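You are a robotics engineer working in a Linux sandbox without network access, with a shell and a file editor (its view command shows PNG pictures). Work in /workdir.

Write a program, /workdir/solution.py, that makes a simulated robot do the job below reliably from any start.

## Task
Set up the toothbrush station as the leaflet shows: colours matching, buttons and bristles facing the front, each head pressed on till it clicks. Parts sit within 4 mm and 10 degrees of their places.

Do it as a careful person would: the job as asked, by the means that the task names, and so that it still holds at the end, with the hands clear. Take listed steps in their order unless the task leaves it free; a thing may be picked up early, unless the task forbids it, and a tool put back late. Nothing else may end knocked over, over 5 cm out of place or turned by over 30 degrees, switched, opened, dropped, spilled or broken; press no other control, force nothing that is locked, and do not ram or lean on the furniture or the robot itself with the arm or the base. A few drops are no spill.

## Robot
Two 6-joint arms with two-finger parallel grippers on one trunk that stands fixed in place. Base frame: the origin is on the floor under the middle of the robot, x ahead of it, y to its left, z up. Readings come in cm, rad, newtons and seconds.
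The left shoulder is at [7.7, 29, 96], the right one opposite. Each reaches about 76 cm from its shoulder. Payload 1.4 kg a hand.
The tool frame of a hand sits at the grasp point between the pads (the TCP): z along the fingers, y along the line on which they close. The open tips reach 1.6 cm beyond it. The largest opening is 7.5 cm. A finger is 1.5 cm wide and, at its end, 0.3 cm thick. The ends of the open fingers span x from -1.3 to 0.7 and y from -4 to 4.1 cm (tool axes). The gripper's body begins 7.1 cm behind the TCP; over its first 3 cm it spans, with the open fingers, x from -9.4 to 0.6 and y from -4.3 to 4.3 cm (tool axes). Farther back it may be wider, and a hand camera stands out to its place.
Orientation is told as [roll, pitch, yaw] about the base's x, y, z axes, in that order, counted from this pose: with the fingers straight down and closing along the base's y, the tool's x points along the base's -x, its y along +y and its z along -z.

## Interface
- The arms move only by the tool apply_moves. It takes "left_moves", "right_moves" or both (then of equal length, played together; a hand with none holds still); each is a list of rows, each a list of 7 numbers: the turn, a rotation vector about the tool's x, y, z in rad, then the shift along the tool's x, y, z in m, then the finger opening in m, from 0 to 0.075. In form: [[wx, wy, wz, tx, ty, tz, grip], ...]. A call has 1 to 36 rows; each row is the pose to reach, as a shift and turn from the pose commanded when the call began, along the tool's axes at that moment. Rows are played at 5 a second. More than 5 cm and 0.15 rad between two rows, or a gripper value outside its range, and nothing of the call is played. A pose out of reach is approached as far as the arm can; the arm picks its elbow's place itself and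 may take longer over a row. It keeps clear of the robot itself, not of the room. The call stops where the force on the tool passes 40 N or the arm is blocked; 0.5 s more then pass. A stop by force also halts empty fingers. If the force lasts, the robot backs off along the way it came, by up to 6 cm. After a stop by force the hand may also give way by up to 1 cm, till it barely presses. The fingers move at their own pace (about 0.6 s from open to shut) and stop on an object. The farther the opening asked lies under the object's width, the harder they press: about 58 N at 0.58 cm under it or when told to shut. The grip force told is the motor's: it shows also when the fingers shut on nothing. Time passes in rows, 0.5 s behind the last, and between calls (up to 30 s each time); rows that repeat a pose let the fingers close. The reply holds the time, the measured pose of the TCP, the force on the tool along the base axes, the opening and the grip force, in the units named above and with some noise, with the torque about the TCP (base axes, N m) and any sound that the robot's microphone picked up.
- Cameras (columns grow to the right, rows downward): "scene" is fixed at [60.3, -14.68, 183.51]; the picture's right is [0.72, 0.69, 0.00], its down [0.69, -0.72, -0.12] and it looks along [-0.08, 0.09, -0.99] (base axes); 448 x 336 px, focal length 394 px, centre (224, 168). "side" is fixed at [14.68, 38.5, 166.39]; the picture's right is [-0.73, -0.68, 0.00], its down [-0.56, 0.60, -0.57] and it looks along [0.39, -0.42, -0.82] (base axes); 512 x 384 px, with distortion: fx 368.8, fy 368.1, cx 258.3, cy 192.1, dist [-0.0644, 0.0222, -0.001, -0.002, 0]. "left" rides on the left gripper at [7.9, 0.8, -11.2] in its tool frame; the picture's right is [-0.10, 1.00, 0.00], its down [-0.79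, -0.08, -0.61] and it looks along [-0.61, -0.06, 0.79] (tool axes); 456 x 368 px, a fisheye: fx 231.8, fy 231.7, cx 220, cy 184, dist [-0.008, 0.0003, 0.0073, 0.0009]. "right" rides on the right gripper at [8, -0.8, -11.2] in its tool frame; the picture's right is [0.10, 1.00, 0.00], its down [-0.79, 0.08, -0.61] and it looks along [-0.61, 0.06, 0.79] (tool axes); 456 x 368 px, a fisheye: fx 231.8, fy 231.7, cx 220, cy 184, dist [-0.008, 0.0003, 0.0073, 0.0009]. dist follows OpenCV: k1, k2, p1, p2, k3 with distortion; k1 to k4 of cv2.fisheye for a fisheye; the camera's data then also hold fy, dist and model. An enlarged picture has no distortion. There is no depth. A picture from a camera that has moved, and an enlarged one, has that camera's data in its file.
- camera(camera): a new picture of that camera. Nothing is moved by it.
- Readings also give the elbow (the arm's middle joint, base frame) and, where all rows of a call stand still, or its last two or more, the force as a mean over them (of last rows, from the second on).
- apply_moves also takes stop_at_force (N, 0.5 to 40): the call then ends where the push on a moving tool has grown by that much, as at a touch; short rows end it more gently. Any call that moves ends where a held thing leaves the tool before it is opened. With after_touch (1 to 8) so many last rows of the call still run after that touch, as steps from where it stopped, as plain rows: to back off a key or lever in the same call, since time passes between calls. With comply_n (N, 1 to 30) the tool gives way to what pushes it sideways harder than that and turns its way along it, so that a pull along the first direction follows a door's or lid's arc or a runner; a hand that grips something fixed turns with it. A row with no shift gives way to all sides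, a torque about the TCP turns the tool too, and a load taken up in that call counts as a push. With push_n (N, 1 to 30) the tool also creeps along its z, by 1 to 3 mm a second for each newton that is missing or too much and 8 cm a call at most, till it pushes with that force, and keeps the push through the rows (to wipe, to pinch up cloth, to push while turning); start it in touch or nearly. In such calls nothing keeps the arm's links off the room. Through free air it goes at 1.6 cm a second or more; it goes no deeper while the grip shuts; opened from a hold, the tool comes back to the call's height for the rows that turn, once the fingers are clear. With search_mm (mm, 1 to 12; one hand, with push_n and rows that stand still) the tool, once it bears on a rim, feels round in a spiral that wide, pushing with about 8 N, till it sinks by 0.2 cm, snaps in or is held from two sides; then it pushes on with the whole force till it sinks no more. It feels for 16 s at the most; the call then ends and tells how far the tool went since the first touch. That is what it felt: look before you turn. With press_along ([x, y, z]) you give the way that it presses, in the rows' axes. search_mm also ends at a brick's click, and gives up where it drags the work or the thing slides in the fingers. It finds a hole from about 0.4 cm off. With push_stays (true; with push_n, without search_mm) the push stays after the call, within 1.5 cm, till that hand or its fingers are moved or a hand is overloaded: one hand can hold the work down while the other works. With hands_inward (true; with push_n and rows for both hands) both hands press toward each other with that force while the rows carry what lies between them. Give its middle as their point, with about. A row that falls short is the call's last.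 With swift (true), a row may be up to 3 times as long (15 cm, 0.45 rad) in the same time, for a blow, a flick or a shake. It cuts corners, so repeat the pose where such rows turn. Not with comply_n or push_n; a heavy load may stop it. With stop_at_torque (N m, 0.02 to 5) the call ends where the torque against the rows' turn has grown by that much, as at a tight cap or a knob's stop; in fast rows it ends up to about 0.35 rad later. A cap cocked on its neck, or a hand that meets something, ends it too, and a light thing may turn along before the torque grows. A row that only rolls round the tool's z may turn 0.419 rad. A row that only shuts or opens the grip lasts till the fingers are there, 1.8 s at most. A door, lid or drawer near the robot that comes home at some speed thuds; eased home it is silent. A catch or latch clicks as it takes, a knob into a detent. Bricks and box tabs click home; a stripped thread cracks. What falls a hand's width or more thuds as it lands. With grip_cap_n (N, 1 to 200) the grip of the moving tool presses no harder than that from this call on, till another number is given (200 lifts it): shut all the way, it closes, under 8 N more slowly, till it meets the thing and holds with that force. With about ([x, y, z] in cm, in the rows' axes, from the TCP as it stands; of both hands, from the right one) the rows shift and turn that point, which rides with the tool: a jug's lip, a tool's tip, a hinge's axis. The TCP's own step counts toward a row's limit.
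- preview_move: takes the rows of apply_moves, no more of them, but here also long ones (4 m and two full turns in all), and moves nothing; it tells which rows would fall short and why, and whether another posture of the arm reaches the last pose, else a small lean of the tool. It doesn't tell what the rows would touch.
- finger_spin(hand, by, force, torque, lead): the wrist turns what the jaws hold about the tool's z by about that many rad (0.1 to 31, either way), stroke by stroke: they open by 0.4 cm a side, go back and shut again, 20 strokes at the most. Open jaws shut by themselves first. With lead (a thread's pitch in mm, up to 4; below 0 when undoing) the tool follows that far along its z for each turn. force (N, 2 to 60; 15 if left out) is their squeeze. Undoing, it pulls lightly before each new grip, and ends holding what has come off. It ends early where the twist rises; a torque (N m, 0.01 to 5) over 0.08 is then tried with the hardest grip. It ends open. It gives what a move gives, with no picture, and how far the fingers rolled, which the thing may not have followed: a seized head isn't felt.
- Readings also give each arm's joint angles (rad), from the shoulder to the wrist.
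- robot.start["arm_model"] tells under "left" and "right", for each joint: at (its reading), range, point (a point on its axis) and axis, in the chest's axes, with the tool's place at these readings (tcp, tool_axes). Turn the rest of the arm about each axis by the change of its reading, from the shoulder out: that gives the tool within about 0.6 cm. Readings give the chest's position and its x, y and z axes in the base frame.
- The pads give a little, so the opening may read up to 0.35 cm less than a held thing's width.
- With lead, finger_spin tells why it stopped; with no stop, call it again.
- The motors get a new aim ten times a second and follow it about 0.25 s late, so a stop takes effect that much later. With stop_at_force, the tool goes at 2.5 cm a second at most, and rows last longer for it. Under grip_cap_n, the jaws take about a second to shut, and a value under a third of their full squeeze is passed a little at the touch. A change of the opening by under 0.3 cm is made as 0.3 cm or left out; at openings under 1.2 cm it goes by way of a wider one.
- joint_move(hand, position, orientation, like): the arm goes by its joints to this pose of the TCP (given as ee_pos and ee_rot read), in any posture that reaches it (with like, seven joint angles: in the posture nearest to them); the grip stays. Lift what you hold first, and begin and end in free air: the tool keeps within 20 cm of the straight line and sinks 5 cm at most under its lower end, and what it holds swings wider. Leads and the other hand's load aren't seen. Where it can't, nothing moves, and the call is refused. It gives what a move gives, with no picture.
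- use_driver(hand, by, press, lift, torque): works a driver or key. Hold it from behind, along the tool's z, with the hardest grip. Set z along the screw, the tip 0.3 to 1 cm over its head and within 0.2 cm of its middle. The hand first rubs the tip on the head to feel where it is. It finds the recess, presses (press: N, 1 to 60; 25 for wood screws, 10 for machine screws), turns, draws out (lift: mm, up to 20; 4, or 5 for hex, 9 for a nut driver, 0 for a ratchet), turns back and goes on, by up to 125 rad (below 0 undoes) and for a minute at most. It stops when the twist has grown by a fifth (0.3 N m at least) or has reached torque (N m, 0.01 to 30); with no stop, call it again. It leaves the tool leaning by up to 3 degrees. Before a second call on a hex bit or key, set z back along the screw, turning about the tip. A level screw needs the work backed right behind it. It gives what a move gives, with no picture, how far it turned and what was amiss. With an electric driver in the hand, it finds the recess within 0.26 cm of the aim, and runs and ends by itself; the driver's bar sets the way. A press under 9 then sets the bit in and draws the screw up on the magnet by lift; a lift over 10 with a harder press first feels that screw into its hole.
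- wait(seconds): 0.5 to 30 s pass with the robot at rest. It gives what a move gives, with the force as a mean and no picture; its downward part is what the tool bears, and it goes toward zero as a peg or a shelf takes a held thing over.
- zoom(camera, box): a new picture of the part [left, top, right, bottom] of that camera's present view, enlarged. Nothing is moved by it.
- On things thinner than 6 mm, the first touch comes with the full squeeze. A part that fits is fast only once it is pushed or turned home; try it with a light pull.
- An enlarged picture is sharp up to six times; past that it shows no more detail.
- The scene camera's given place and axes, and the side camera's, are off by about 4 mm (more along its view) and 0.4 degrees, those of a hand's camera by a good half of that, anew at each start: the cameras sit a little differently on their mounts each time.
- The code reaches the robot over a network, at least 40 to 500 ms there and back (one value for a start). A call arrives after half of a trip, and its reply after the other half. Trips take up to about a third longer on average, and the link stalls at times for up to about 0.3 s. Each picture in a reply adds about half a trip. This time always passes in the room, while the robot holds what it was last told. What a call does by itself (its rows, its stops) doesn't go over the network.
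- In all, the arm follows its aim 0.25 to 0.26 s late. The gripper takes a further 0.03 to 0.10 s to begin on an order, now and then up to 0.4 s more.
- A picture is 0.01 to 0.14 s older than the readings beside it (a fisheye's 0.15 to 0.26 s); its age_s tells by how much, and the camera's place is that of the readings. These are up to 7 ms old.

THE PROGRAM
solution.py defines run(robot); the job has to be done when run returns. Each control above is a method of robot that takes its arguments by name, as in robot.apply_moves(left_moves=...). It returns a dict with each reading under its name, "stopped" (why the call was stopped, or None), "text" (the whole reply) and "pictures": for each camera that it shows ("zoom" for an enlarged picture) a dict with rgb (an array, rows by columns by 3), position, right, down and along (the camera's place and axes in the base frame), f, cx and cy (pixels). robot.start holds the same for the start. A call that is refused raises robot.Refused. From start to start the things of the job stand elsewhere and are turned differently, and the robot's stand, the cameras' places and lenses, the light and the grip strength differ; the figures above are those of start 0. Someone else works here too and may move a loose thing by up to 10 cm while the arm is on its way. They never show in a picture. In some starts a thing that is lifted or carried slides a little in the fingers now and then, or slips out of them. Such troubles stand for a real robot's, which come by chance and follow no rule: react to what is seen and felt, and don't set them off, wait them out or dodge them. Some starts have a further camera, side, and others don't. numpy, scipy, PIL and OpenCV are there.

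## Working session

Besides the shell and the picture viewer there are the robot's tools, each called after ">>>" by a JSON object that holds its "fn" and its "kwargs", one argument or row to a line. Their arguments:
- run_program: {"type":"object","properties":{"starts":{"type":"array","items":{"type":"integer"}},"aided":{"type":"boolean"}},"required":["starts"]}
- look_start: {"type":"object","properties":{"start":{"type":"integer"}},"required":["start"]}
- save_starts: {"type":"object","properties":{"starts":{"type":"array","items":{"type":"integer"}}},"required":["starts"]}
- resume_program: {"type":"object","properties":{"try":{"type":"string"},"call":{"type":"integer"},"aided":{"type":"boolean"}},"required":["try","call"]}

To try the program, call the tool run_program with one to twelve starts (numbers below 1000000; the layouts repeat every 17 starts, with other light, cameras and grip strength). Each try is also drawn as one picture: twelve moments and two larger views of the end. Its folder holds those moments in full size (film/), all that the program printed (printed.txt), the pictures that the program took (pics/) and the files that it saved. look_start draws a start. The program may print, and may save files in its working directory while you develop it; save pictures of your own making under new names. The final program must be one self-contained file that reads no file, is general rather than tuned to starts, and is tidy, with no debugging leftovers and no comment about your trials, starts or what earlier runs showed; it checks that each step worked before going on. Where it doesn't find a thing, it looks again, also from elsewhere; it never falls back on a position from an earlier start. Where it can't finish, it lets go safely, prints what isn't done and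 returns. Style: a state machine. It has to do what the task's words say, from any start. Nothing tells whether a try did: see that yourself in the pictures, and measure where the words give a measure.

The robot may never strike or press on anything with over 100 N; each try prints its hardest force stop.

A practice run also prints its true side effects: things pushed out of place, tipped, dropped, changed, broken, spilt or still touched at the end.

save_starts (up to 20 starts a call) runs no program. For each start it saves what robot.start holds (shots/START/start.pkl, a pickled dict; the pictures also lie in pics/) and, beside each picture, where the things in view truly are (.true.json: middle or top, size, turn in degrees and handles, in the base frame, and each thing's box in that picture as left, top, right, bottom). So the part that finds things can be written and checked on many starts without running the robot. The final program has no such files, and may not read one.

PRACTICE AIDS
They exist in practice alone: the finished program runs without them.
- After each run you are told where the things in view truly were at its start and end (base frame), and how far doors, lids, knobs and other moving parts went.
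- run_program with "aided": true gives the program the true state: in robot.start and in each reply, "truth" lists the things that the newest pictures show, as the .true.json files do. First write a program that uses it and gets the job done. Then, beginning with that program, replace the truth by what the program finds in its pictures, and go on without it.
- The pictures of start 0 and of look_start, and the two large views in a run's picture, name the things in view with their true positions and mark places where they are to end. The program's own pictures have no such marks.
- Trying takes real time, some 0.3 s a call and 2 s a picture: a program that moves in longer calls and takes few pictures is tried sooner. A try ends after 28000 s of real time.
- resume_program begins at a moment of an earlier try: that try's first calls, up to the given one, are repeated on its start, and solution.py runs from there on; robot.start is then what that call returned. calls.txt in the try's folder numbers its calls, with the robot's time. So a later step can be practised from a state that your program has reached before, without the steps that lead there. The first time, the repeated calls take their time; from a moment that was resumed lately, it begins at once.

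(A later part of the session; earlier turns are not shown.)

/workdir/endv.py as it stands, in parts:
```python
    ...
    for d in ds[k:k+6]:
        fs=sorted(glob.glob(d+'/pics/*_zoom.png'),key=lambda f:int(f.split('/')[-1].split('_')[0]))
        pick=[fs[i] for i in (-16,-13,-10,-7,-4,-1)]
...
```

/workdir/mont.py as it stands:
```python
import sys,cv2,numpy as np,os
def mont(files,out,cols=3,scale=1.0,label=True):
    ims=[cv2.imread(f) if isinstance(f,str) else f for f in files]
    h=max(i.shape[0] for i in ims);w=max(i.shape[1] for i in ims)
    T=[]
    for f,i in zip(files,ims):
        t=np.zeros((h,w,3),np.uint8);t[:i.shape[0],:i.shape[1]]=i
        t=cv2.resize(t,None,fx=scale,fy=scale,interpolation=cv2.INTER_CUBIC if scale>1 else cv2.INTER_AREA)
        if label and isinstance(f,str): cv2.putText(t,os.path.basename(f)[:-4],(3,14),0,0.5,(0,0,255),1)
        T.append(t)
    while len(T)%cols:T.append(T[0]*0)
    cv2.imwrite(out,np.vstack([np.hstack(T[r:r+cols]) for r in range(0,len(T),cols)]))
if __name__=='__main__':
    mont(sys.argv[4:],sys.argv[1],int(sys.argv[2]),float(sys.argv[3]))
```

```bash
cd /workdir; ls runs/033_start118/pics | grep png | sed 's/_zoom.png//' | sort -n | tr '\n' ' '; echo; ls runs/033_start123/pics | grep png | sed 's/_zoom.png//'| sort -n | tr '\n' ' '; cat src/p5_world.py
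```

```text
000_left.png 000_right.png 000_scene.png 000_side.png 005 006 011 012 016 017 020 021 026 027 030 031 035 036 041 042 046 047 051 052 055 056 060 061 067 071 075 080 084 087 091 095 099 102 106 109 114 119 127 132 133 136 137 163 164 169 173 181 186 187 207 208 213 217 225 230 231 234 235 254 255 260 264 271 276 277 303 304 309 313 317 325 329 330 347 348 352 355 360 367 371 372 375 376 392 393 396 397 418 419 423 427 431 438 442 443 446 447 481 482 486 490 494 500 504 505 531 532 536 539 543 550 555 556 559 560 581 582 586 591 595 601 605 606 609 610 640 641 646 650 658 662 663 681 682 687 690 694 698 701 705 710 713 717 720 723 
000_left.png 000_right.png 000_scene.png 005 006 011 012 015 016 020 021 025 026 030 031 035 036 041 042 045 046 051 052 055 056 060 061 066 071 075 080 084 087 091 095 099 102 106 110 115 120 127 131 141 142 146 147 152 153 156 157 161 164 169 176 181 182 202 203 208 212 220 223 238 241 246 251 255 256 276 278 282 286 293 303 304 307 308 312 313 316 317 321 324 328 329 333 334 338 339 342 343 346 350 354 357 362 363 366 367 370 371 374 375 378 379 383 384 387 388 391 392 396 397 400 401 404 405 409 410 413 414 417 418 421 422 425 426 429 433 437 440 445 448 452 455 460 463 467 470 
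# --------------------------------------------------------------------- world

SAFE_LEAD = 25
SPINS = [Pose(R=yawed(degrees)) for degrees in range(0, 360, 45)]
SLIDES = (1.5, 3.2)  # how far below its place in the fingers a part is also sought


class Body:
    """A rigid thing, placed relative to a parent: the table, a hand or another thing."""

    def __init__(self, name, kind, shape, colour=None):
        self.name, self.kind, self.shape, self.colour = name, kind, shape, colour
        self.middle = LENGTH.get(kind, 0) / 2 * EZ
        self.parent, self.local, self.gripped, self.sure = None, Pose(), Pose(), False
        self.marks, self.lead = marks_of(kind, colour), 0.0
        self.solids = [part for part in shape if part.solid]
        self.skin = np.vstack([np.zeros((0, 3))] + [part.skin() for part in self.solids])

    def bounds(self, pose):
        corners = pose.out(np.vstack([part.corners for part in self.solids]))
        return corners.min(0), corners.max(0)

    def flip(self):
        return Pose(2 * self.middle, turn(np.pi * EX))

    def lookalikes(self):
        """Changes of its pose that leave its outline much the same."""
        spins = SPINS if self.kind in FACED else SPINS[:1]
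        either_way = self.loose and not self.sure and self.kind in FACED + ("beaker",)
        return spins + [self.flip() @ spin for spin in spins if either_way]

    @property
    def loose(self):
        return self.parent == "table"

    def nudge(self, twist):
        about = Pose(self.middle)
        self.local = (self.local @ about).nudged(twist) @ about.inverse()


def spread(shift, degrees, axes=np.eye(3)):
    """A pose's covariance from its standard deviations along the given axes."""
    root = lever(np.zeros(3), np.zeros(3), axes) * np.r_[np.ones(3) * shift,
                                                         np.ones(3) * np.radians(degrees)]
    return root @ root.T


class World:
    """One Kalman filter over both arms' errors and the poses of all things."""

    def __init__(self, arms):
        self.arms, self.bodies, self.slots = arms, {}, {}
        self.cov = np.zeros((0, 0))
        self.rng = np.random.default_rng(0)
        for side in arms:
            self.reset(side, np.diag(ARM_SPREAD ** 2))

    def reset(self, name, cov):
        if name not in self.slots:
            self.slots[name] = slice(len(self.cov), len(self.cov) + len(cov))
            self.cov = np.pad(self.cov, (0, len(cov)))
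        slot = self.slots[name]
        self.cov[slot] = self.cov[:, slot] = 0
        self.cov[slot, slot] = cov

    def loosen(self, name, cov):
        self.cov[self.slots[name], self.slots[name]] += cov

    def put(self, body, parent, local, cov):
        body.parent, body.local = parent, local
        self.bodies[body.name] = body
        self.reset(body.name, cov)

    def hand_over(self, name, parent):
        """Ties a thing to another parent, where it is and with all that is known about it."""
        body, point = self.bodies[name], self.middle(name)
        A = lever(point, point, self.pose(parent).R).T @ (self.rates(name, point) - self.rates(parent, point))
        body.parent, body.local = parent, self.pose(parent).inverse() @ self.pose(name)
        slot, shared = self.slots[name], A @ self.cov
        self.cov[slot], self.cov[:, slot] = shared, shared.T
        self.cov[slot, slot] = shared @ A.T

    def forget(self, name):
        for child in [body for body in self.bodies.values() if body.parent == name]:
            self.forget(child.name)
        self.bodies.pop(name, None)

    def arm_moved(self, arm, moved):
        keep = np.ones(len(ARM_SPREAD))
        keep[PLAY] = np.exp(-np.maximum(abs(moved) - 0.001, 0) / 0.004)
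        keep[REST] = np.exp(-(norm(moved) / 1.0) ** 1.5)
        slot = self.slots[arm.side]
        arm.errors *= keep
        self.cov[slot] *= keep[:, None]
        self.cov[:, slot] *= keep
        self.cov[slot, slot] += np.diag((1 - keep ** 2) * ARM_SPREAD ** 2)

    def pose(self, name):
        if name is None:
            return Pose()
        if name in self.arms:
            return self.arms[name].hand()
        return self.pose(self.bodies[name].parent) @ self.bodies[name].local

    def middle(self, name):
        return self.pose(name).out(self.bodies[name].middle)

    def eye(self, arm):
        return arm.hand() @ arm.eye_in_hand()

    def carried(self, name):
        return name in self.arms or (name is not None and self.carried(self.bodies[name].parent))

    def parts(self):
        return [body for body in self.bodies.values() if body.kind in LENGTH]

    def rates(self, name, point):
        """How a thing's twist about a point changes with the state."""
        if name in self.arms:
            found = np.zeros((6, len(self.cov)))
            found[:, self.slots[name]] = lever(self.pose(name).p, point) @ self.arms[name].hand_rates()
            return found
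        if name is None:
            return np.zeros((6, len(self.cov)))
        parent = self.bodies[name].parent
        found = self.rates(parent, point)
        found[:, self.slots[name]] += lever(self.middle(name), point, self.pose(parent).R)
        return found

    def seen_rates(self, name, arm):
        """How a thing's twist about its middle, as a hand's camera sees it, changes with the state."""
        point = self.middle(name)
        found = self.rates(name, point) - self.rates(arm.side, point)
        found[:, self.slots[arm.side]][:, MOUNT] -= lever(self.eye(arm).p, point, arm.hand().R)
        return found

    def doubt(self, name, other, point):
        """The largest standard deviation (cm) of a point of one thing relative to another."""
        A = (self.rates(name, point) - self.rates(other, point))[:3]
        return float(np.sqrt(np.linalg.eigvalsh(A @ self.cov @ A.T)[-1]))

    def turn_doubt(self, name):
        """The standard deviations (degrees) of a thing's turn about its own axes."""
        A = self.pose(name).R.T @ self.rates(name, self.middle(name))[3:]
        return np.degrees(np.sqrt(np.diag(A @ self.cov @ A.T)))

    def apply(self, step):
        for side, arm in self.arms.items():
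            arm.errors += step[self.slots[side]]
        for name, body in self.bodies.items():
            body.nudge(step[self.slots[name]])

    def update(self, model, information, pull, floor=0.0):
        """An iterated Kalman step. model() gives the offset from the measurement and its rates;
        the measurement's cost is offset.information.offset / 2 - pull.offset."""
        total = np.zeros(len(self.cov))
        for _ in range(4):
            offset, A = model()
            PA = self.cov @ A.T
            blend = np.linalg.inv(np.eye(len(A)) + information @ (A @ PA + floor))
            step = PA @ blend @ (pull - information @ (offset - A @ total)) - total
            self.apply(step)
            total += step
            if abs(A @ step).max() < 0.02:
                break
        self.cov -= PA @ blend @ information @ PA.T
        self.cov = (self.cov + self.cov.T) / 2

    def visible_edges(self, picture, body, pose):
        """The edges of a thing at this pose that nothing known hides, and how many it has in all."""
        eye = picture.eye.p
        own_eye = pose.into(eye)
        step = np.clip(6 * norm(own_eye - body.middle) / picture.f, 0.12, 1.0)
        parts = []
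        for part in body.shape:
            edges = part.edges(own_eye, step)
            for other in body.shape if part.solid else ():
                if other.solid and len(edges):
                    edges = edges[~other.hides(edges.place, own_eye, -0.04)]
            parts.append(edges)
        edges = Edges.join(parts).placed(pose)
        whole = len(edges)
        edges = edges[picture.shows(edges.place)]
        arms = [] if body.kind == "fingers" else None
        return edges[~self.hidden(edges.place, eye, [body.name], arms)], whole

    def marking(self, picture, body, pose):
        """How many more of a thing's marks look right than wrong with the thing at this pose."""
        eye, marks = picture.eye.p, body.marks
        weight = dot(marks.outward, unit(pose.into(eye) - marks.place))
        marks, weight = marks[weight > 0.3], weight[weight > 0.3]
        if not len(marks):
            return 0.0
        points = pose.out(marks.place)
        weight *= picture.shows(points) & ~self.hidden(points, eye, [body.name])
        for part in body.solids:
            weight *= ~part.hides(marks.place, pose.into(eye), -0.04)
        pixels = picture.project(points)[:, None]
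        return sum((2 * picture.sample(picture.match(look), pixels)[:, 0] - 1) @ (weight * (marks.colour == look))
                   for look in set(marks.colour))

    def hidden(self, points, eye, but, arms=None):
        """Which points lie behind an arm or a known thing, as the eye sees them."""
        hidden = np.zeros(len(points), bool)
        if not len(points):
            return hidden
        for arm in self.arms.values() if arms is None else arms:
            hidden |= arm.hides(points, eye)
        way = unit(points - eye)
        for other in self.bodies.values():
            if other.name not in but:
                pose = self.pose(other.name)
                for part in other.solids:
                    if norm(square_to(pose.out(part.centre) - eye, way)).min() < part.size + 0.1:
                        hidden |= part.hides(pose.into(points), pose.into(eye), 0.1)
        return hidden

    def search(self, picture, edges, middle, prior):
        """The twist, within the prior, that best lays the edges over their colours."""
        edges = edges[self.rng.permutation(len(edges))[:120]]
        at, normal, _ = picture.across(edges)
        J = np.stack([(picture.project(edges.place + 1e-3 * (e[:3] + cross(e[3:], edges.place - middle)))
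                       - at) / 1e-3 for e in np.eye(6)], 2)
        root = np.linalg.cholesky(prior + 1e-12 * np.eye(6))
        J = np.float32(J @ root)
        mean, shape = np.zeros(6), 1.3 * np.eye(6)
        radius = norm(at - at.mean(0)).mean()
        for _ in range(7):
            scatter = np.sqrt(((np.einsum("nd,ndk->nk", normal, J) @ shape) ** 2).sum(1).mean())
            if scatter < 1.2:
                break
            blur = np.clip(0.25 * scatter, 1.0, max(0.2 * radius, 2.0))
            tried = mean + self.rng.normal(size=(900, 6)) @ shape.T
            where = at + (np.float32(tried) @ J.reshape(-1, 6).T).reshape(len(tried), -1, 2)
            score = 0.5 * ramp(picture.edge_distance(where, normal), 2 * blur + 0.5, 0).sum(1)
            score -= 0.002 * len(edges) * (tried ** 2).sum(1)
            for colour in set(edges.colour) - {"any"}:
                image, k = cv2.GaussianBlur(picture.match(colour), (0, 0), blur), edges.colour == colour
                gap = (blur + 1) * normal[k]
                score += (picture.sample(image, where[:, k] - gap)
                          - picture.sample(image, where[:, k] + gap)).sum(1)
            best = tried[np.argsort(-score)[:30]]
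            mean = best[:10].mean(0)
            shape = np.linalg.cholesky(1.4 * np.cov(best.T) + 1e-6 * np.eye(6))
        return root @ mean

    def match(self, picture, body, pose, prior):
        """Fits a thing's edges to a picture, beginning at a pose with a prior covariance."""
        about = Pose(body.middle)
        first = now = pose @ about
        edges, whole = self.visible_edges(picture, body, pose)
        if len(edges) < 12:
            return Match()
        variances, axes = np.linalg.eigh(prior[3:, 3:])
        shrink = np.eye(6)
        shrink[3:, 3:] = axes * np.minimum(1, 0.4 / np.sqrt(variances)) @ axes.T
        prior = shrink @ prior @ shrink.T
        now = now.nudged(self.search(picture, edges, now.p, prior))
        stiffness = np.zeros((7, 7))
        stiffness[:6, :6], stiffness[6, 6] = np.linalg.inv(prior + 1e-12 * np.eye(6)), 1 / 0.3 ** 2
        for reach in (6, 4, 3, 2):
            edges, whole = self.visible_edges(picture, body, now @ about.inverse())
            if len(edges) < 12:
                return Match()
            offset, sharp, fits, blended, rate = picture.find_edges(edges, reach)
            J = np.c_[rate, cross(edges.place - now.p, rate), np.ones(len(rate))]
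            noise = np.hypot(0.5, 0.02 * norm(rate))
            drift, x = np.r_[first.to(now), 0], np.zeros(7)
            for gate in (3 * reach, 1.5 * reach, reach, 0.7 * reach):
                miss = offset - J @ x
                weight = np.maximum(1 - (miss / (gate * np.maximum(noise, 1))) ** 2, 0) ** 2
                weight *= sharp * (0.2 + 0.8 * fits)
                JW = J.T * weight / noise ** 2 * min(1, 60 / len(edges))
                x = np.linalg.solve(JW @ J + stiffness, JW @ offset - stiffness @ drift)
            now = now.nudged(x[:6])
        information, pull = JW @ J, JW @ (offset - J[:, :6] @ x[:6])
        grow = information[:6, 6] / (information[6, 6] + stiffness[6, 6])
        good = (sharp * fits > 0.3) & (abs(offset - J @ x) < 2 * noise)
        drift = first.to(now)
        return Match(now, information[:6, :6] - np.outer(grow, information[6, :6]), pull[:6] - grow * pull[6],
                     edges, good, blended, whole, np.sqrt(drift @ stiffness[:6, :6] @ drift),
                     self.marking(picture, body, now @ about.inverse()))

    def floor(self, arm, name):
        """The covariance that is left when a thing has been seen well."""
        kind, way = self.bodies[name].kind, self.middle(name) - self.eye(arm).p
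        floor = spread(0.008 + 0.0003 * norm(way), 0.3 if kind in LENGTH else 0.06)
        floor[:3, :3] += (0.008 if kind == "ring" else 0.002) ** 2 * np.outer(way, way)
        return floor + spread(0, [0, 0, 7 * (kind == "head" and self.carried(name))], self.pose(name).R)

    def measure(self, picture, arm, name, jump=None):
        """Refines a known thing from a picture; the match tells whether it was there. If it fits
        badly, it is also sought as far off as jump, a covariance in its parent's axes, allows."""
        body, pose, picture.eye = self.bodies[name], self.pose(name), self.eye(arm)
        A = self.seen_rates(name, arm)
        prior = A @ self.cov @ A.T + self.floor(arm, name)
        found, vague = self.match(picture, body, pose, prior), self.vague(body)
        if jump is None and vague and body.kind in LENGTH:
            return found
        if jump is not None and (found.quality < 0.85 or vague):
            axes = lever(pose.p, pose.p, self.pose(body.parent).R)
            changes, matches = self.rivals(picture, body, found, prior + axes @ jump @ axes.T, vague)
            best = self.choose(body, matches, vague)
            if best:
                only_spun = body.sure and found.quality >= 0.85 and norm(
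                    found.middle.p - matches[best].middle.p) < 0.3
                found, body.local = matches[best], body.local @ changes[best]
                self.loosen(name, spread(0.03, [0.3, 0.3, 12], body.local.R) if only_spun else jump)
        if found.ok:
            self.absorb(picture, arm, name, found)
        if found.ok and body.kind == "head" and body.parent == arm.side:
            body.local = body.local @ Pose(R=yawed(self.bristles_turn(picture, name)))
        return found

    def rivals(self, picture, body, found, prior, vague):
        """The match found and others, each with the change of the thing's pose that it began from: sought
        farther off, slid in the fingers, and, where the best of these lies, facing other ways."""
        pose = self.pose(body.name)
        changes = [Pose(), Pose()] + (body.lookalikes() if vague else [Pose()])
        if body.parent in self.arms:
            changes += [body.local.inverse() @ body.gripped.spun_like(body.local.R)]
            changes += [Pose(-slid * pose.R[2]) for slid in SLIDES if slid < body.middle[2]]
        matches = [found] + [self.match(picture, body, pose @ change, prior) for change in changes[1:]]
        change, best = max(zip(changes, matches), key=lambda pair: (pair[1].quality > 0.5, pair[1].merit))
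        if best.quality > 0.5 and body.kind in FACED and (vague or body.kind == "head" or best.marking < 0):
            for spin in SPINS[1:]:
                spun = best.middle @ Pose(-body.middle) @ spin
                changes.append(change @ spin)
                matches.append(self.match(picture, body, spun, spread(0.05, [1, 1, 15], spun.R)))
        return changes, matches

    def bristles_turn(self, picture, name):
        """By how many degrees a held head has spun, if by many. Between the fingers its outline
        tells this badly, but the blue middle of its bristles shows."""
        spins = np.arange(-45, 46, 3)
        brushes = self.pose(name) @ Pose(R=yawed(spins)) @ BRUSH
        rgb = cv2.GaussianBlur(picture.rgb, (0, 0), 1.5)
        blue = (rgb[..., 2] - rgb[..., 0]) / (rgb.sum(2) + 0.06)
        circle = round_about(1, 0.3)[0]
        score = sum(weight * picture.sample(blue, picture.project(brushes.out(radius * circle + EZ))).mean(1)
                    for radius, weight in ((0.15, 0.5), (0.3, 0.5), (0.55, -0.7)))
        score[dot(brushes.axis, unit(picture.eye.p - brushes.p)) < 0.2] = 0
        spin = spins[score.argmax()]
        return spin if score.max() > 0.04 and abs(spin) > 7 else 0

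    def vague(self, body):
        """Whether a thing's place or the way that it faces is still in doubt."""
        if not body.sure or (body.kind in FACED and self.turn_doubt(body.name)[2] > 15):
            body.lead = 0.0
        return not body.sure or (body.kind in FACED and body.lead < SAFE_LEAD)

    def choose(self, body, matches, vague):
        """The index of the match to go by: the first, unless another is better by a margin. The
        lead that a facing has over its rivals adds up from picture to picture."""
        def alike(a, b):
            return norm(turn_of(a.R.T @ b.R)) < 0.7
        pose, held = self.pose(body.name), body.parent in self.arms
        margin = 1 if vague else 4 + 0.25 * matches[0].count + 10 * (held and matches[0].ok)
        least = 24 if held and body.kind != "ring" else 0
        scores = {k: match.merit + body.lead * alike(match.middle, pose) for k, match in enumerate(matches)
                  if match.ok and (k == 0 or match.fitted >= least)}
        best = max(scores, key=lambda k: scores[k] - margin * (k > 0), default=0)
        if best not in scores or (best and matches[best].merit < matches[0].merit + margin):
            return 0
        if vague:
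            body.lead = scores[best] - max([score for k, score in scores.items()
                                            if not alike(matches[k].middle, matches[best].middle)], default=0)
        return best

    def absorb(self, picture, arm, name, found):
        seen, about = picture.eye.inverse() @ found.middle, Pose(self.bodies[name].middle)

        def model():
            return (self.eye(arm) @ seen).to(self.pose(name) @ about), self.seen_rates(name, arm)
        self.update(model, found.information, found.pull, self.floor(arm, name))
        picture.eye = self.eye(arm)


class Match:
    """How a thing's edges fitted a picture. Edges that blend with their background are excused."""

    def __init__(self, middle=None, information=None, pull=None, edges=(), good=(), blended=(),
                 whole=1, surprise=0.0, marking=0.0):
        self.middle, self.information, self.pull, self.marking = middle, information, pull, marking
        self.fitted = fitted = int(np.sum(good))
        self.count = int(np.sum(np.logical_or(good, np.logical_not(blended))))
        self.quality, self.merit = fitted / max(self.count, 1), 2 * fitted - self.count + 2 * marking
        self.ok = fitted >= 12 and self.quality >= 0.58 and surprise < 7
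        self.clear = self.ok and fitted >= max(24, 0.55 * len(edges)) and self.quality >= 0.68
        self.absent = self.count >= max(25, 0.3 * whole) and self.quality < 0.35
```

View /workdir/runs/033_start123/film.png

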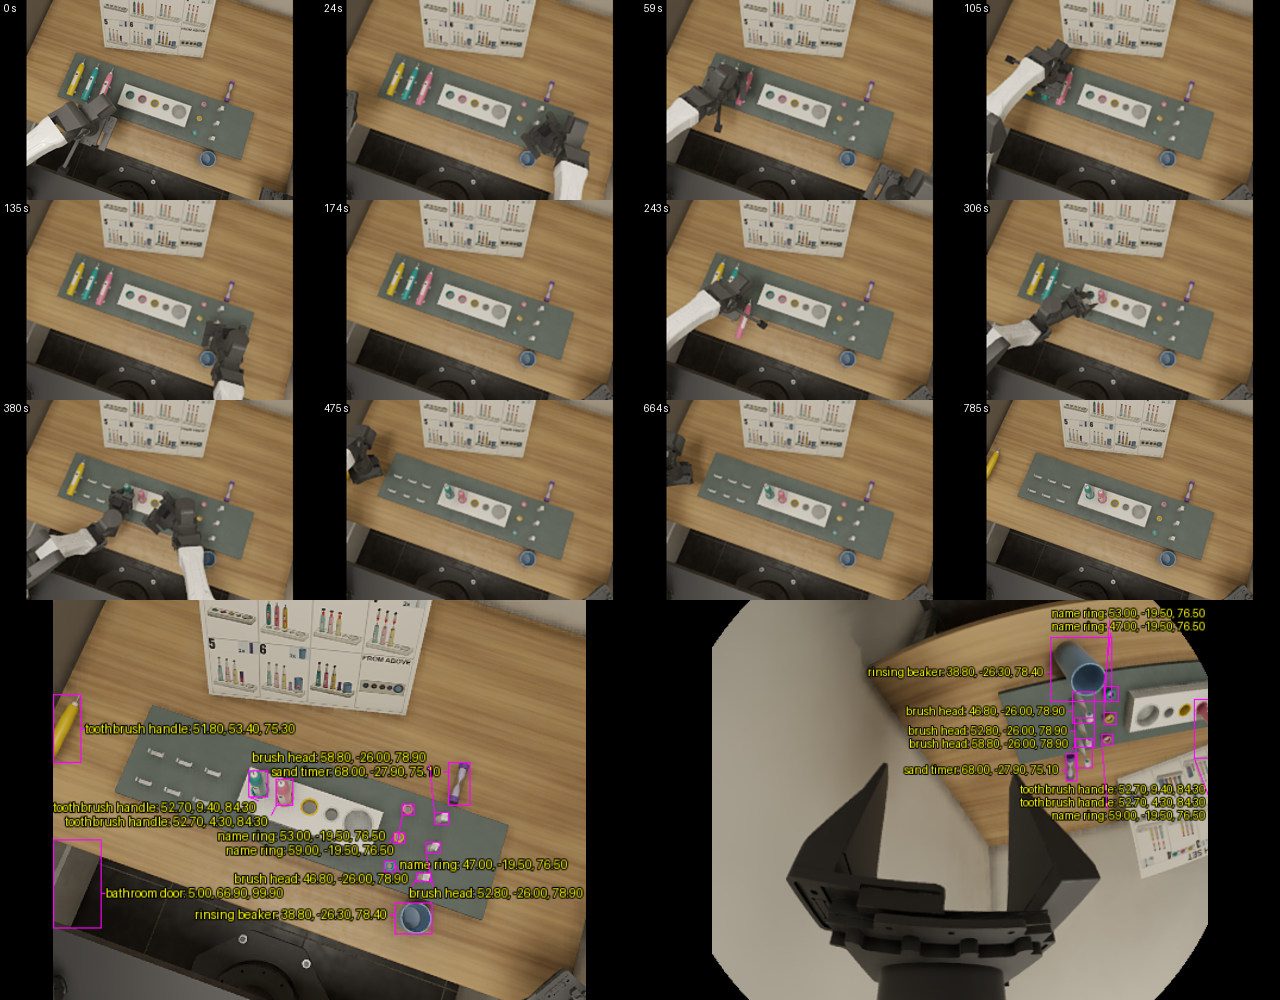

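```bash
cd /workdir && P=runs/033_start123/pics; python3 mont.py tmp/m.png 6 0.55 $(for n in 278 282 286 293 303 304 307 308 312 313 316 317 321 324 328 329 333 334 338 339 342 343 346 350 354 357 429 433 437 470; do echo $P/${n}_zoom.png; done); sed -n 235,330p runs/033_start123/calls.txt | awk '{printf "%s:%s:%s ", $1,$2,substr($4,1,1)}'
```

```text
235:393.2:a 236:394.2:a 237:396.6:a 238:398.8:a 239:400.1:w 240:400.1:z 241:400.5:z 242:408.4:a 243:411.5:a 244:412.8:w 245:412.9:z 246:414.5:a 247:416.8:a 248:418.1:w 249:418.2:z 250:419.4:a 251:420.5:a 252:422.3:a 253:424.3:a 254:425.6:w 255:425.7:z 256:432.6:a 257:434.0:a 258:436.4:a 259:437.6:a 260:439.0:a 261:441.5:a 262:446.3:a 263:447.6:w 264:447.6:z 265:448.0:z 266:450.7:a 267:452.0:w 268:452.1:z 269:452.4:z 270:458.1:a 271:462.2:a 272:463.5:w 273:463.6:z 274:463.9:z 275:468.0:a 276:469.3:w 277:469.4:z 278:469.7:z 279:474.7:a 280:476.0:w 281:476.1:z 282:484.0:a 283:485.3:w 284:485.4:z 285:490.3:a 286:495.3:a 287:496.6:w 288:496.7:z 289:497.2:z 290:499.9:a 291:501.2:w 292:501.3:z 293:501.6:z 294:507.2:a 295:510.9:a 296:512.2:w 297:512.3:z 298:512.7:z 299:515.1:a 300:516.4:w 301:516.5:z 302:517.1:z 303:521.2:a 304:522.5:w 305:522.6:z 306:530.6:a 307:531.9:w 308:532.0:z 309:537.0:a 310:542.3:a 311:543.5:w 312:543.6:z 313:552.1:a 314:553.4:w 315:553.5:z 316:558.4:a 317:561.9:a 318:563.1:w 319:563.2:z 320:563.8:z 321:567.4:a 322:568.7:w 323:568.8:z 324:569.2:z 325:573.9:a 326:575.2:w 327:575.3:z 328:575.9:z 329:578.1:a 330:579.4:w 
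```

View /workdir/tmp/m.png

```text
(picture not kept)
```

```bash
cd /workdir && cat src/p8_scout.py
```

```text
# ------------------------------------------------------------------ scouting

# Views that take in the table: the point looked at (from the station, y toward the arm's own
# side) and the way the camera looks.
ROUND = [((0, 8), (0.6, -0.3, -0.7)), ((0, 24), (0.3, 0.1, -0.9)), ((0, 16), (0.4, -0.7, -0.6)),
         ((-12, 22), (0.2, -0.3, -0.9)), ((6, 24), (0.8, 0.2, -0.6))]
OUTSKIRTS = [((10, 6), (0.3, -0.6, -0.8)), ((-12, 46), (0.1, 0.5, -0.9)), ((10, 46), (0.5, 0.4, -0.8))]
HEADROOM = 12.0
VOXEL = 0.6


class Scout(Rig):
    """Finds the station, the board, the leaflet and the parts."""

    def __init__(self, robot):
        super().__init__(robot)
        self.album, self.spots, self.mirages = [], None, {}
        self.rng = np.random.default_rng(0)
        lowest = min(arm.hand().p[2] for arm in self.arms.values())
        self.world.put(Body("table", "table", []), None, Pose((lowest - 15) * EZ), spread(0, 0))

    def field(self, arm):
        """Points that span the useful part of a hand camera's view."""
        return self.world.eye(arm).out(np.transpose(combinations((-16, 16), (-15, 3), (15,))))

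    def sight_fingers(self, arm):
        """Learns how a camera sits on its hand from where it shows the fingers."""
        fingers = Body("fingers", "fingers", fingers_shape(arm.opening))
        picture = self.look(arm, arm.hand().out(np.transpose(combinations((-3, 1), (-5, 5), (-1, 2.5)))))
        self.world.put(fingers, arm.side, Pose(), spread(0.03, 0.1))
        match = self.world.measure(picture, arm, "fingers")
        self.world.forget("fingers")
        return match.clear

    # ---- the station

    def station_guesses(self, picture):
        """Poses and socket colours of the station: wherever three coloured rims lie in a row."""
        blobs = [[cv2.minAreaRect(outline)[:2] + (colour,) for outline in cv2.findContours(
            np.uint8(picture.match(colour) > 0.5), cv2.RETR_EXTERNAL, cv2.CHAIN_APPROX_NONE)[0]
            if len(outline) >= 20] for colour in COLOURS]
        eye = picture.eye.p
        for triple in itertools.product(*blobs):
            pixels, sizes, colours = zip(*triple)
            at = picture.on_level(pixels, eye[2] - 1)
            order = np.argsort(-at[:, 1])
            at = eye + (at[order] - eye) * norm(SOCKETS[0] - SOCKETS[2]) / max(norm(at[order[0]] - at[order[2]]), 1e-6)
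            widths = np.max(sizes, 1)[order] * picture.eye.into(at)[:, 2] / picture.f
            if norm(at[1] - at.mean(0)) < 0.5 and (abs(widths - 3.8) < 1.3).all():
                R = yawed(heading(at[0] - at[2]) - 90)
                yield Pose(at.mean(0) - R @ SOCKETS[1], R), [colours[k] for k in order]

    def sight_station(self, arm, picture):
        """Measures the station where it is expected, or else wherever the picture shows it."""
        world = self.world
        known = "station" in world.bodies
        if known and world.doubt("station", arm.side, world.middle("station")) < 0.8:
            if self.measure(arm, picture, ["station"])[0].ok:
                return True
        guesses = [(Body("station", "station", station_shape(colours), colours), pose)
                   for pose, colours in self.station_guesses(picture)][:6]
        former = world.bodies.pop("station") if known and not world.parts() else None
        matches = [world.match(picture, body, pose, spread(0.6, 4)) for body, pose in guesses]
        if former:
            world.bodies["station"] = former
        good = [k for k, match in enumerate(matches) if match.clear]
        if not good:
            return False
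        best = max(good, key=lambda k: matches[k].merit)
        if not known:
            self.set_up(*guesses[best])
        elif norm(matches[best].middle.p - world.middle("station")) > 1 + 4 * world.doubt(
                "station", arm.side, world.middle("station")):
            world.loosen("station", spread([8, 8, 0], [0, 0, 20]))
        world.absorb(picture, arm, "station", matches[best])
        self.measure(arm, picture, ["board"])
        return True

    def set_up(self, station, pose):
        """Begins the world with the station, and the board and the table under it."""
        world, rise = self.world, (STATION_HEIGHT + BOARD_HEIGHT) * EZ
        world.put(world.bodies["table"], None, Pose(pose.p * EZ - rise), spread([0, 0, 4], 0.03))
        world.put(station, "table", Pose(square_to(pose.p, EZ) + rise, pose.R),
                  spread([5, 5, 0.02], [0.05, 0.05, 8]))
        world.put(Body("board", "board", board_shape()), "station", Pose(-STATION_HEIGHT * EZ),
                  spread([1.5, 1.5, 0.01], [0.02, 0.02, 3]))
        world.hand_over("board", "table")
        station.sure = world.bodies["board"].sure = True
        self.planner.widen(pose.out([(0, side * (BOARD_HALF[1] + 4), 0) for side in (-1, 1)]))

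    def find_station(self):
        """Has each arm look over the table, from one high place after another, till it sees the station."""
        for arm in self.arms.values():
            self.park(self.planner.other(arm))
            for pitch, yaw, y in ((25, -10, 14), (40, -25, 22), (45, 0, 10), (30, 20, 16)):
                self.travel(arm, arm.solve(Pose([36, arm.sign * y, 104], aim(pitch, arm.sign * yaw))))
                if self.sight_fingers(arm) & self.sight_station(arm, self.look(arm, self.field(arm))):
                    break
        return "station" in self.world.bodies

    # ---- pictures of the table

    def photograph(self, arm, target, way, distance=32):
        """Adds a wide and a narrow picture of a place, taken looking this way, to the album."""
        other, way = self.planner.other(arm), unit(way)
        self.park(other)
        if self.view(arm, star(target, 1), distance, lambda ways: 3 * norm(ways - way), list(self.world.bodies),
                     self.level() + HEADROOM):
            for points in (self.field(arm), star(target, 15)):
                picture = self.look(arm, points)
                self.sight_station(arm, picture)
                uncovered = self.uncovered(picture, self.arms.values(), list(self.world.bodies))
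                self.album.append(Photo(picture, arm, uncovered))

    def go_round(self, views, jitter=0.0):
        """Fills the album with these views of the table, on either side."""
        self.album = []
        for arm in reversed(self.arms.values()):
            for (x, y), way in views:
                target = self.world.pose("station").out([x, arm.sign * y, -STATION_HEIGHT])
                self.photograph(arm, target + self.rng.normal(size=3) * (25, 25, 0) * jitter,
                                np.multiply(way, (1, arm.sign, 1)) + self.rng.normal(size=3) * jitter)

    def go_about(self, place, jitter):
        """Fills the album with views of one place."""
        self.album = []
        place = np.r_[place[:2], self.level()]
        for arm in sorted(self.arms.values(), key=lambda arm: arm.sign * place[1]):
            for way in ((0.3, -0.6, -0.8), (0.6, 0.3, -0.8)):
                self.photograph(arm, place, np.multiply(way, (1, arm.sign, 1)) + self.rng.normal(size=3) * jitter)

    def uncovered(self, picture, arms, but, height=0.0):
        """A mask of the pixels in which neither these arms nor known things hide what is this high over the table."""
        u, v = np.meshgrid(*[(np.arange(76) + 0.5) * size / 76 - 0.5 for size in picture.size])
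        way = picture.rays(np.c_[u.ravel(), v.ravel()])
        ends = picture.eye.p + along((picture.eye.p[2] - self.level() - height) / np.maximum(-way[:, 2], 0.2), way)
        covered = self.world.hidden(ends, picture.eye.p, but, arms).reshape(u.shape)
        return cv2.resize(np.float32(~ndimage.binary_dilation(covered)), tuple(picture.size))

    def likeness(self, colour, wary=False):
        """A function that tells how well points have this colour wherever the album shows them, or else
        that they lack it. A wary one ignores the pale fixtures, and takes nothing unseen to lack it."""
        layers = []
        for photo in self.album:
            photo.eye = photo.arm.frames(photo.q)[0] @ photo.arm.eye_in_hand()
            shown = photo.uncovered * self.uncovered(photo, [], ["board"] + ["station", "leaflet"] * (not wary))
            if wary:
                shown *= self.uncovered(photo, [], [], BOARD_HEIGHT + 0.1)
            shown[[0, -1]] = shown[:, [0, -1]] = 0
            weight = shown * np.float32(np.sqrt(photo.f / 300))
            layers.append((photo, np.dstack([weight * photo.maps[colour] / 255, weight])))

        def judge(points, lack=False):
            flat = points.reshape(-1, 3)
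            rows = np.float32(np.pad(flat, ((0, -len(flat) % 500), (0, 0)))).reshape(-1, 500, 3)
            total = sum(photo.sample(layer, photo.quick_pixels(rows)) for photo, layer in layers)
            share = (total[..., 0] + 0.5 * (wary and lack)) / (total[..., 1] + 0.5)
            return (1 - share if lack else share).ravel()[:len(flat)].reshape(points.shape[:-1])
        return judge

    # ---- the room

    def map_table(self):
        """Finds the leaflet, the spots where a part can be put down, and how wide the table is."""
        world, wood, board = self.world, self.likeness("wood"), self.world.pose("board")
        x, y, yaw = combinations(np.arange(11, 36, 0.7), np.arange(-35, 36, 1.0), np.arange(-30, 31, 2.0))
        tried = board @ Pose(np.c_[x, y, 0 * x - BOARD_HEIGHT], yawed(yaw))
        before = [(-0.8, y, 0) for y in range(-20, 21, 8)] + [(1.5, y, 0) for y in (-22.5, 22.5)]
        behind = [(0.8, y, 0) for y in range(-20, 21, 8)] + [(1.5, y, 0) for y in (-20, 20)]
        score = wood(tried.out(before)).mean(1) - wood(tried.out(behind)).mean(1)
        if score.max() > 0.4:
            pose = world.pose("table").inverse() @ tried[score.argmax()] @ Pose(R=LEAFLET_LEAN)
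            world.put(Body("leaflet", "leaflet", leaflet_shape()), "table", pose, spread(0, 0))
        x, y = np.meshgrid(np.arange(-40, 15, 1.5), np.arange(-60, 61, 1.5))
        on_board = (abs(x) < BOARD_HALF[0]) & (abs(y) < BOARD_HALF[1])
        by_board = (abs(x) < BOARD_HALF[0] + 2) & (abs(y) < BOARD_HALF[1] + 2)
        points = board.out(np.dstack([x, y, np.where(on_board, 0, -BOARD_HEIGHT)]))
        firm = ndimage.binary_fill_holes(by_board | (wood(points) > 0.3))
        self.spots = board.into(points[ndimage.binary_erosion(firm, np.ones((11, 11))) | on_board])
        self.planner.widen(points[ndimage.binary_erosion(firm, np.ones((7, 5))) | on_board])

    def free_spots(self):
        return self.world.pose("board").out(self.spots)

    # ---- parts

    def spot(self, body, on_fixtures=False):
        """Puts a part where the album shows it best, as a guess, if it shows it at all. A pale part
        is not sought on the pale fixtures unless that is asked for."""
        world = self.world
        judge = self.likeness("cream", not on_fixtures) if body.colour == "pale" else self.likeness(body.colour)
        right, left = self.planner.sides
        grid = np.stack(np.meshgrid(np.arange(17, 85, VOXEL), np.arange(right - 2, left + 2, VOXEL),
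                                    self.level() + np.arange(0.5, 8, 0.9), indexing="ij"), -1)
        filled, span = judge(grid), int((WIDTH[body.kind] + 4) / VOXEL)
        lumps = np.maximum(filled - ndimage.uniform_filter(filled, (span, span, 1)) - 0.15, 0).ravel() ** 3
        if lumps.sum() == 0:
            return
        seeds = grid.reshape(-1, 3)[self.rng.choice(len(lumps), 5000, p=lumps / lumps.sum())]
        fits = [self.fit_lump(body, judge, seeds, tilt) for tilt in (0, 90, None)]
        rarity = {"ring": (0, 0.22, 0.22), "handle": (0, 0, 0.1)}.get(body.kind, (0, 0, 0.04))
        best = int(np.argmax(np.subtract([score for score, _ in fits], rarity)))
        score, pose = fits[best]
        if score < 0.18:
            return
        pose, bearing = self.right_way_up(body, pose @ Pose(-body.middle)), heading(pose.axis)
        cov = spread(0.3, 0) + spread(0, [(3, 3, 8)[best], 3, 3], yawed(bearing + 90))
        cov += spread(0, [0, 0, 60 * (body.kind in FACED)], pose.R)
        body.sure = False
        world.put(body, "table", world.pose("table").inverse() @ pose, cov)

    def fit_lump(self, body, judge, seeds, tilt):
        """The pose of a part's middle, near one of the seeds and at this tilt (None: at any), in
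        which its colour best fills it and ends with it. Returns the score and that pose."""
        inner, outer = (np.vstack(points) - body.middle for points in
                        zip(*[part.probes(body.colour) for part in body.shape if isinstance(part, Lathe)]))
        outer = outer[shape_distance(body, outer + body.middle) > 0.5]
        angles = self.rng.uniform(0, (360, 180, 360), seeds.shape)
        angles[:, 1] = angles[:, 1] if tilt is None else tilt
        offsets = turned(self.attitude(angles), inner[self.rng.integers(len(inner), size=len(seeds))])
        state = np.c_[seeds - offsets, angles]
        for count, shift in ((150, 0.6), (80, 0.4), (40, 0.25), (20, 0.15), (1, 0)):
            poses = Pose(state[:, :3], self.attitude(state[:, 3:]))
            inside = poses.out(inner)
            score = judge(inside).mean(1) + 0.8 * (judge(poses.out(outer), lack=True).mean(1) - 1)
            score -= 0.2 * ramp(inside[..., 2].min(1) - self.level(), 5.5, 7) + self.on_liner(poses.p)
            score -= (self.planner.room_gaps(inside[:, ::3], 0, ["board"]) < -0.3).mean(1)
            if tilt is None:
                upper = outer[::2, 2] * poses.axis[:, 2:] > 0
                support = np.where(upper, self.planner.room_gaps(poses.out(outer[::2]), 0), FAR).min(1)
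                score -= 0.15 * ramp(support, 0.5, 2)
            for mirage in self.mirages.get(body.name, ()):
                score -= (norm(poses.p - mirage.p) < 2) * np.where(abs(poses.axis @ mirage.axis) > 0.93, 0.3, 0.06)
            best = np.argsort(-score)[:count]
            state = np.repeat(state[best], 12, 0)
            steps = self.rng.normal(size=state.shape) * shift * (1, 1, 1, 12, 12 * (tilt is None), 40)
            steps[::12] = 0
            state += steps
        return score.max(), poses[best[0]]

    def on_liner(self, points):
        """Which points lie on a socket's liner, which has the colour of a handle and a ring."""
        apart = self.world.pose("station").into(points)[..., None, :] - np.array(SOCKETS)
        return ((norm(apart[..., :2]) < 2.2) & (apart[..., 2] < 1.2)).any(-1)

    @staticmethod
    def attitude(angles):
        """Rotations from (bearing, tilt, spin about the own axis), in degrees."""
        return yawed(angles[:, 0]) @ turn(along(np.radians(angles[:, 1]), EY)) @ yawed(angles[:, 2])

    def right_way_up(self, body, pose):
        """Of a part with two like ends, the top is the upper one; or, if it lies, the one away from the board."""
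        away = np.sign(self.world.pose("board").into(pose.out(body.middle))[0]) * self.world.pose("board").R[:, 0]
        alike = body.kind in ("ring", "timer")
        return pose @ body.flip() if alike and pose.axis @ (EZ + 0.5 * away) < 0 else pose

    def examine(self, name, views=3):
        """Looks at a part closely, from several sides if need be. It is sure once it was seen
        clearly, and is known well enough to be taken or judged. Returns whether it was there."""
        world, body = self.world, self.world.bodies[name]
        arms = sorted(self.arms.values(), key=lambda arm: -arm.sign * world.middle(name)[1])
        ways, seen, missed, body.lead = [], 0, 0, 0.0
        for arm in [arms[0]] + ([arms[0], arms[1]] * views)[:views - 1]:
            pose = world.pose(name)
            face = pose.R[:, 0] if body.kind in FACED else unit(EX - EZ)

            def cost_of_way(way):
                return (5 * (way[:, 2] + 0.95 - 0.25 * abs(pose.axis[2])) ** 2 - 0.5 * way @ face
                        + (way @ pose.axis) ** 2 + sum(3 * ramp(angle_between(way, old), 60, 0) for old in ways))
            self.park(self.planner.other(arm))
            if not self.view(arm, pose.out(body.skin[::7]), 22, cost_of_way, [name, body.parent, "station", "board"],
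                             self.level() + HEADROOM):
                continue
            ways.append(world.middle(name) - world.eye(arm).p)
            match, = self.see(arm, [name], 2.5)
            seen, missed = seen + (match.clear if body.loose else match.ok), missed + match.absent
            body.sure = seen > missed
            if self.known(body) if body.sure else missed > seen + (not body.loose):
                break
        body.sure = seen > missed and self.plausible(body)
        return body.sure

    def plausible(self, body):
        """A part lies neither below its seat, nor on a liner, nor within another thing."""
        if not body.loose:
            return self.world.carried(body.name) or body.local.p[2] > SEAT_HEIGHT.get(body.kind, -WELL_DEPTH) - 0.35
        middle = self.world.middle(body.name)[None]
        return not (self.on_liner(middle) | (self.planner.room_gaps(middle, 0, [body.name]) < -0.2))[0]

    def known(self, body):
        doubts = self.world.turn_doubt(body.name)
        return (self.world.doubt(body.name, "station", self.world.middle(body.name)) < 0.25
                and doubts[:2].max() < 3 and (body.kind not in FACED or doubts[2] < 3) and not self.world.vague(body))
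```

```bash
cd /workdir && P=runs/033_start118/pics; python3 mont.py tmp/m.png 5 0.66 $(for n in 486 490 494 500 504 505 531 532 536 539 543 550 555 556 559 560 581 582 586 591; do echo $P/${n}_zoom.png; done)
```

```text
(no output)
```

View /workdir/tmp/m.png

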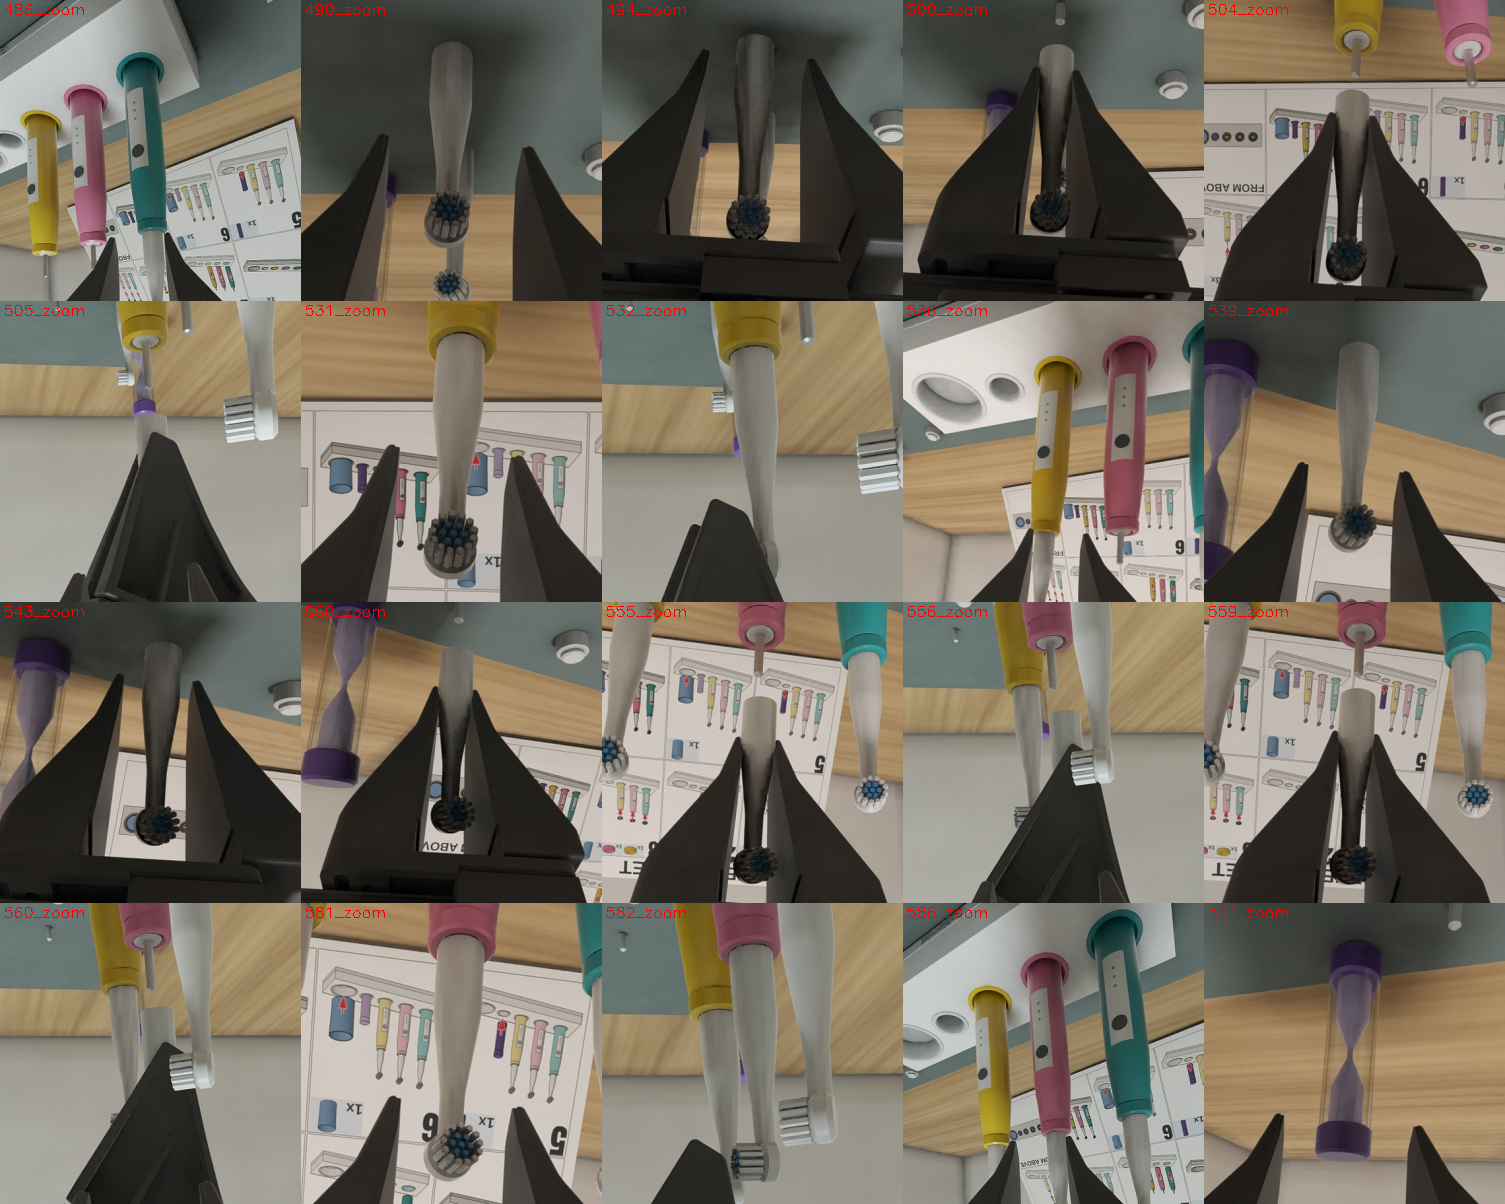

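```bash
cd /workdir && P=runs/033_start118/pics; python3 mont.py tmp/m.png 4 0.82 $(for n in 423 427 431 438 442 443 446 447 481 482 486 710; do echo $P/${n}_zoom.png; done); sed -n 385,460p runs/033_start118/calls.txt | awk '{printf "%s:%s:%s ", $1,$2,substr($4,1,1)}'
```

```text
385:631.5:a 386:632.9:w 387:633.1:z 388:634.5:a 389:635.6:a 390:636.8:a 391:638.1:a 392:640.2:a 393:641.6:w 394:641.8:z 395:647.7:a 396:651.9:a 397:653.3:w 398:653.5:z 399:654.2:z 400:656.8:a 401:658.2:w 402:658.4:z 403:659.4:z 404:661.1:a 405:662.2:a 406:663.3:a 407:664.4:a 408:665.5:a 409:666.6:a 410:667.7:a 411:668.8:a 412:669.9:a 413:671.0:a 414:672.1:a 415:673.2:a 416:674.3:a 417:675.4:a 418:676.5:a 419:677.6:a 420:678.7:a 421:679.8:a 422:680.9:a 423:682.0:a 424:683.1:a 425:684.2:a 426:685.5:a 427:686.8:a 428:687.9:a 429:689.0:a 430:690.1:a 431:691.2:a 432:692.5:a 433:694.6:a 434:696.1:w 435:696.3:z 436:698.4:z 437:704.2:a 438:706.6:a 439:708.0:w 440:708.2:z 441:714.8:a 442:718.1:a 443:719.5:w 444:719.7:z 445:721.6:a 446:723.9:a 447:725.3:w 448:725.5:z 449:726.9:a 450:728.2:a 451:730.3:a 452:731.7:w 453:731.9:z 454:736.5:a 455:741.1:a 456:742.5:w 457:742.7:z 458:743.3:z 459:744.9:a 460:746.0:a 
```

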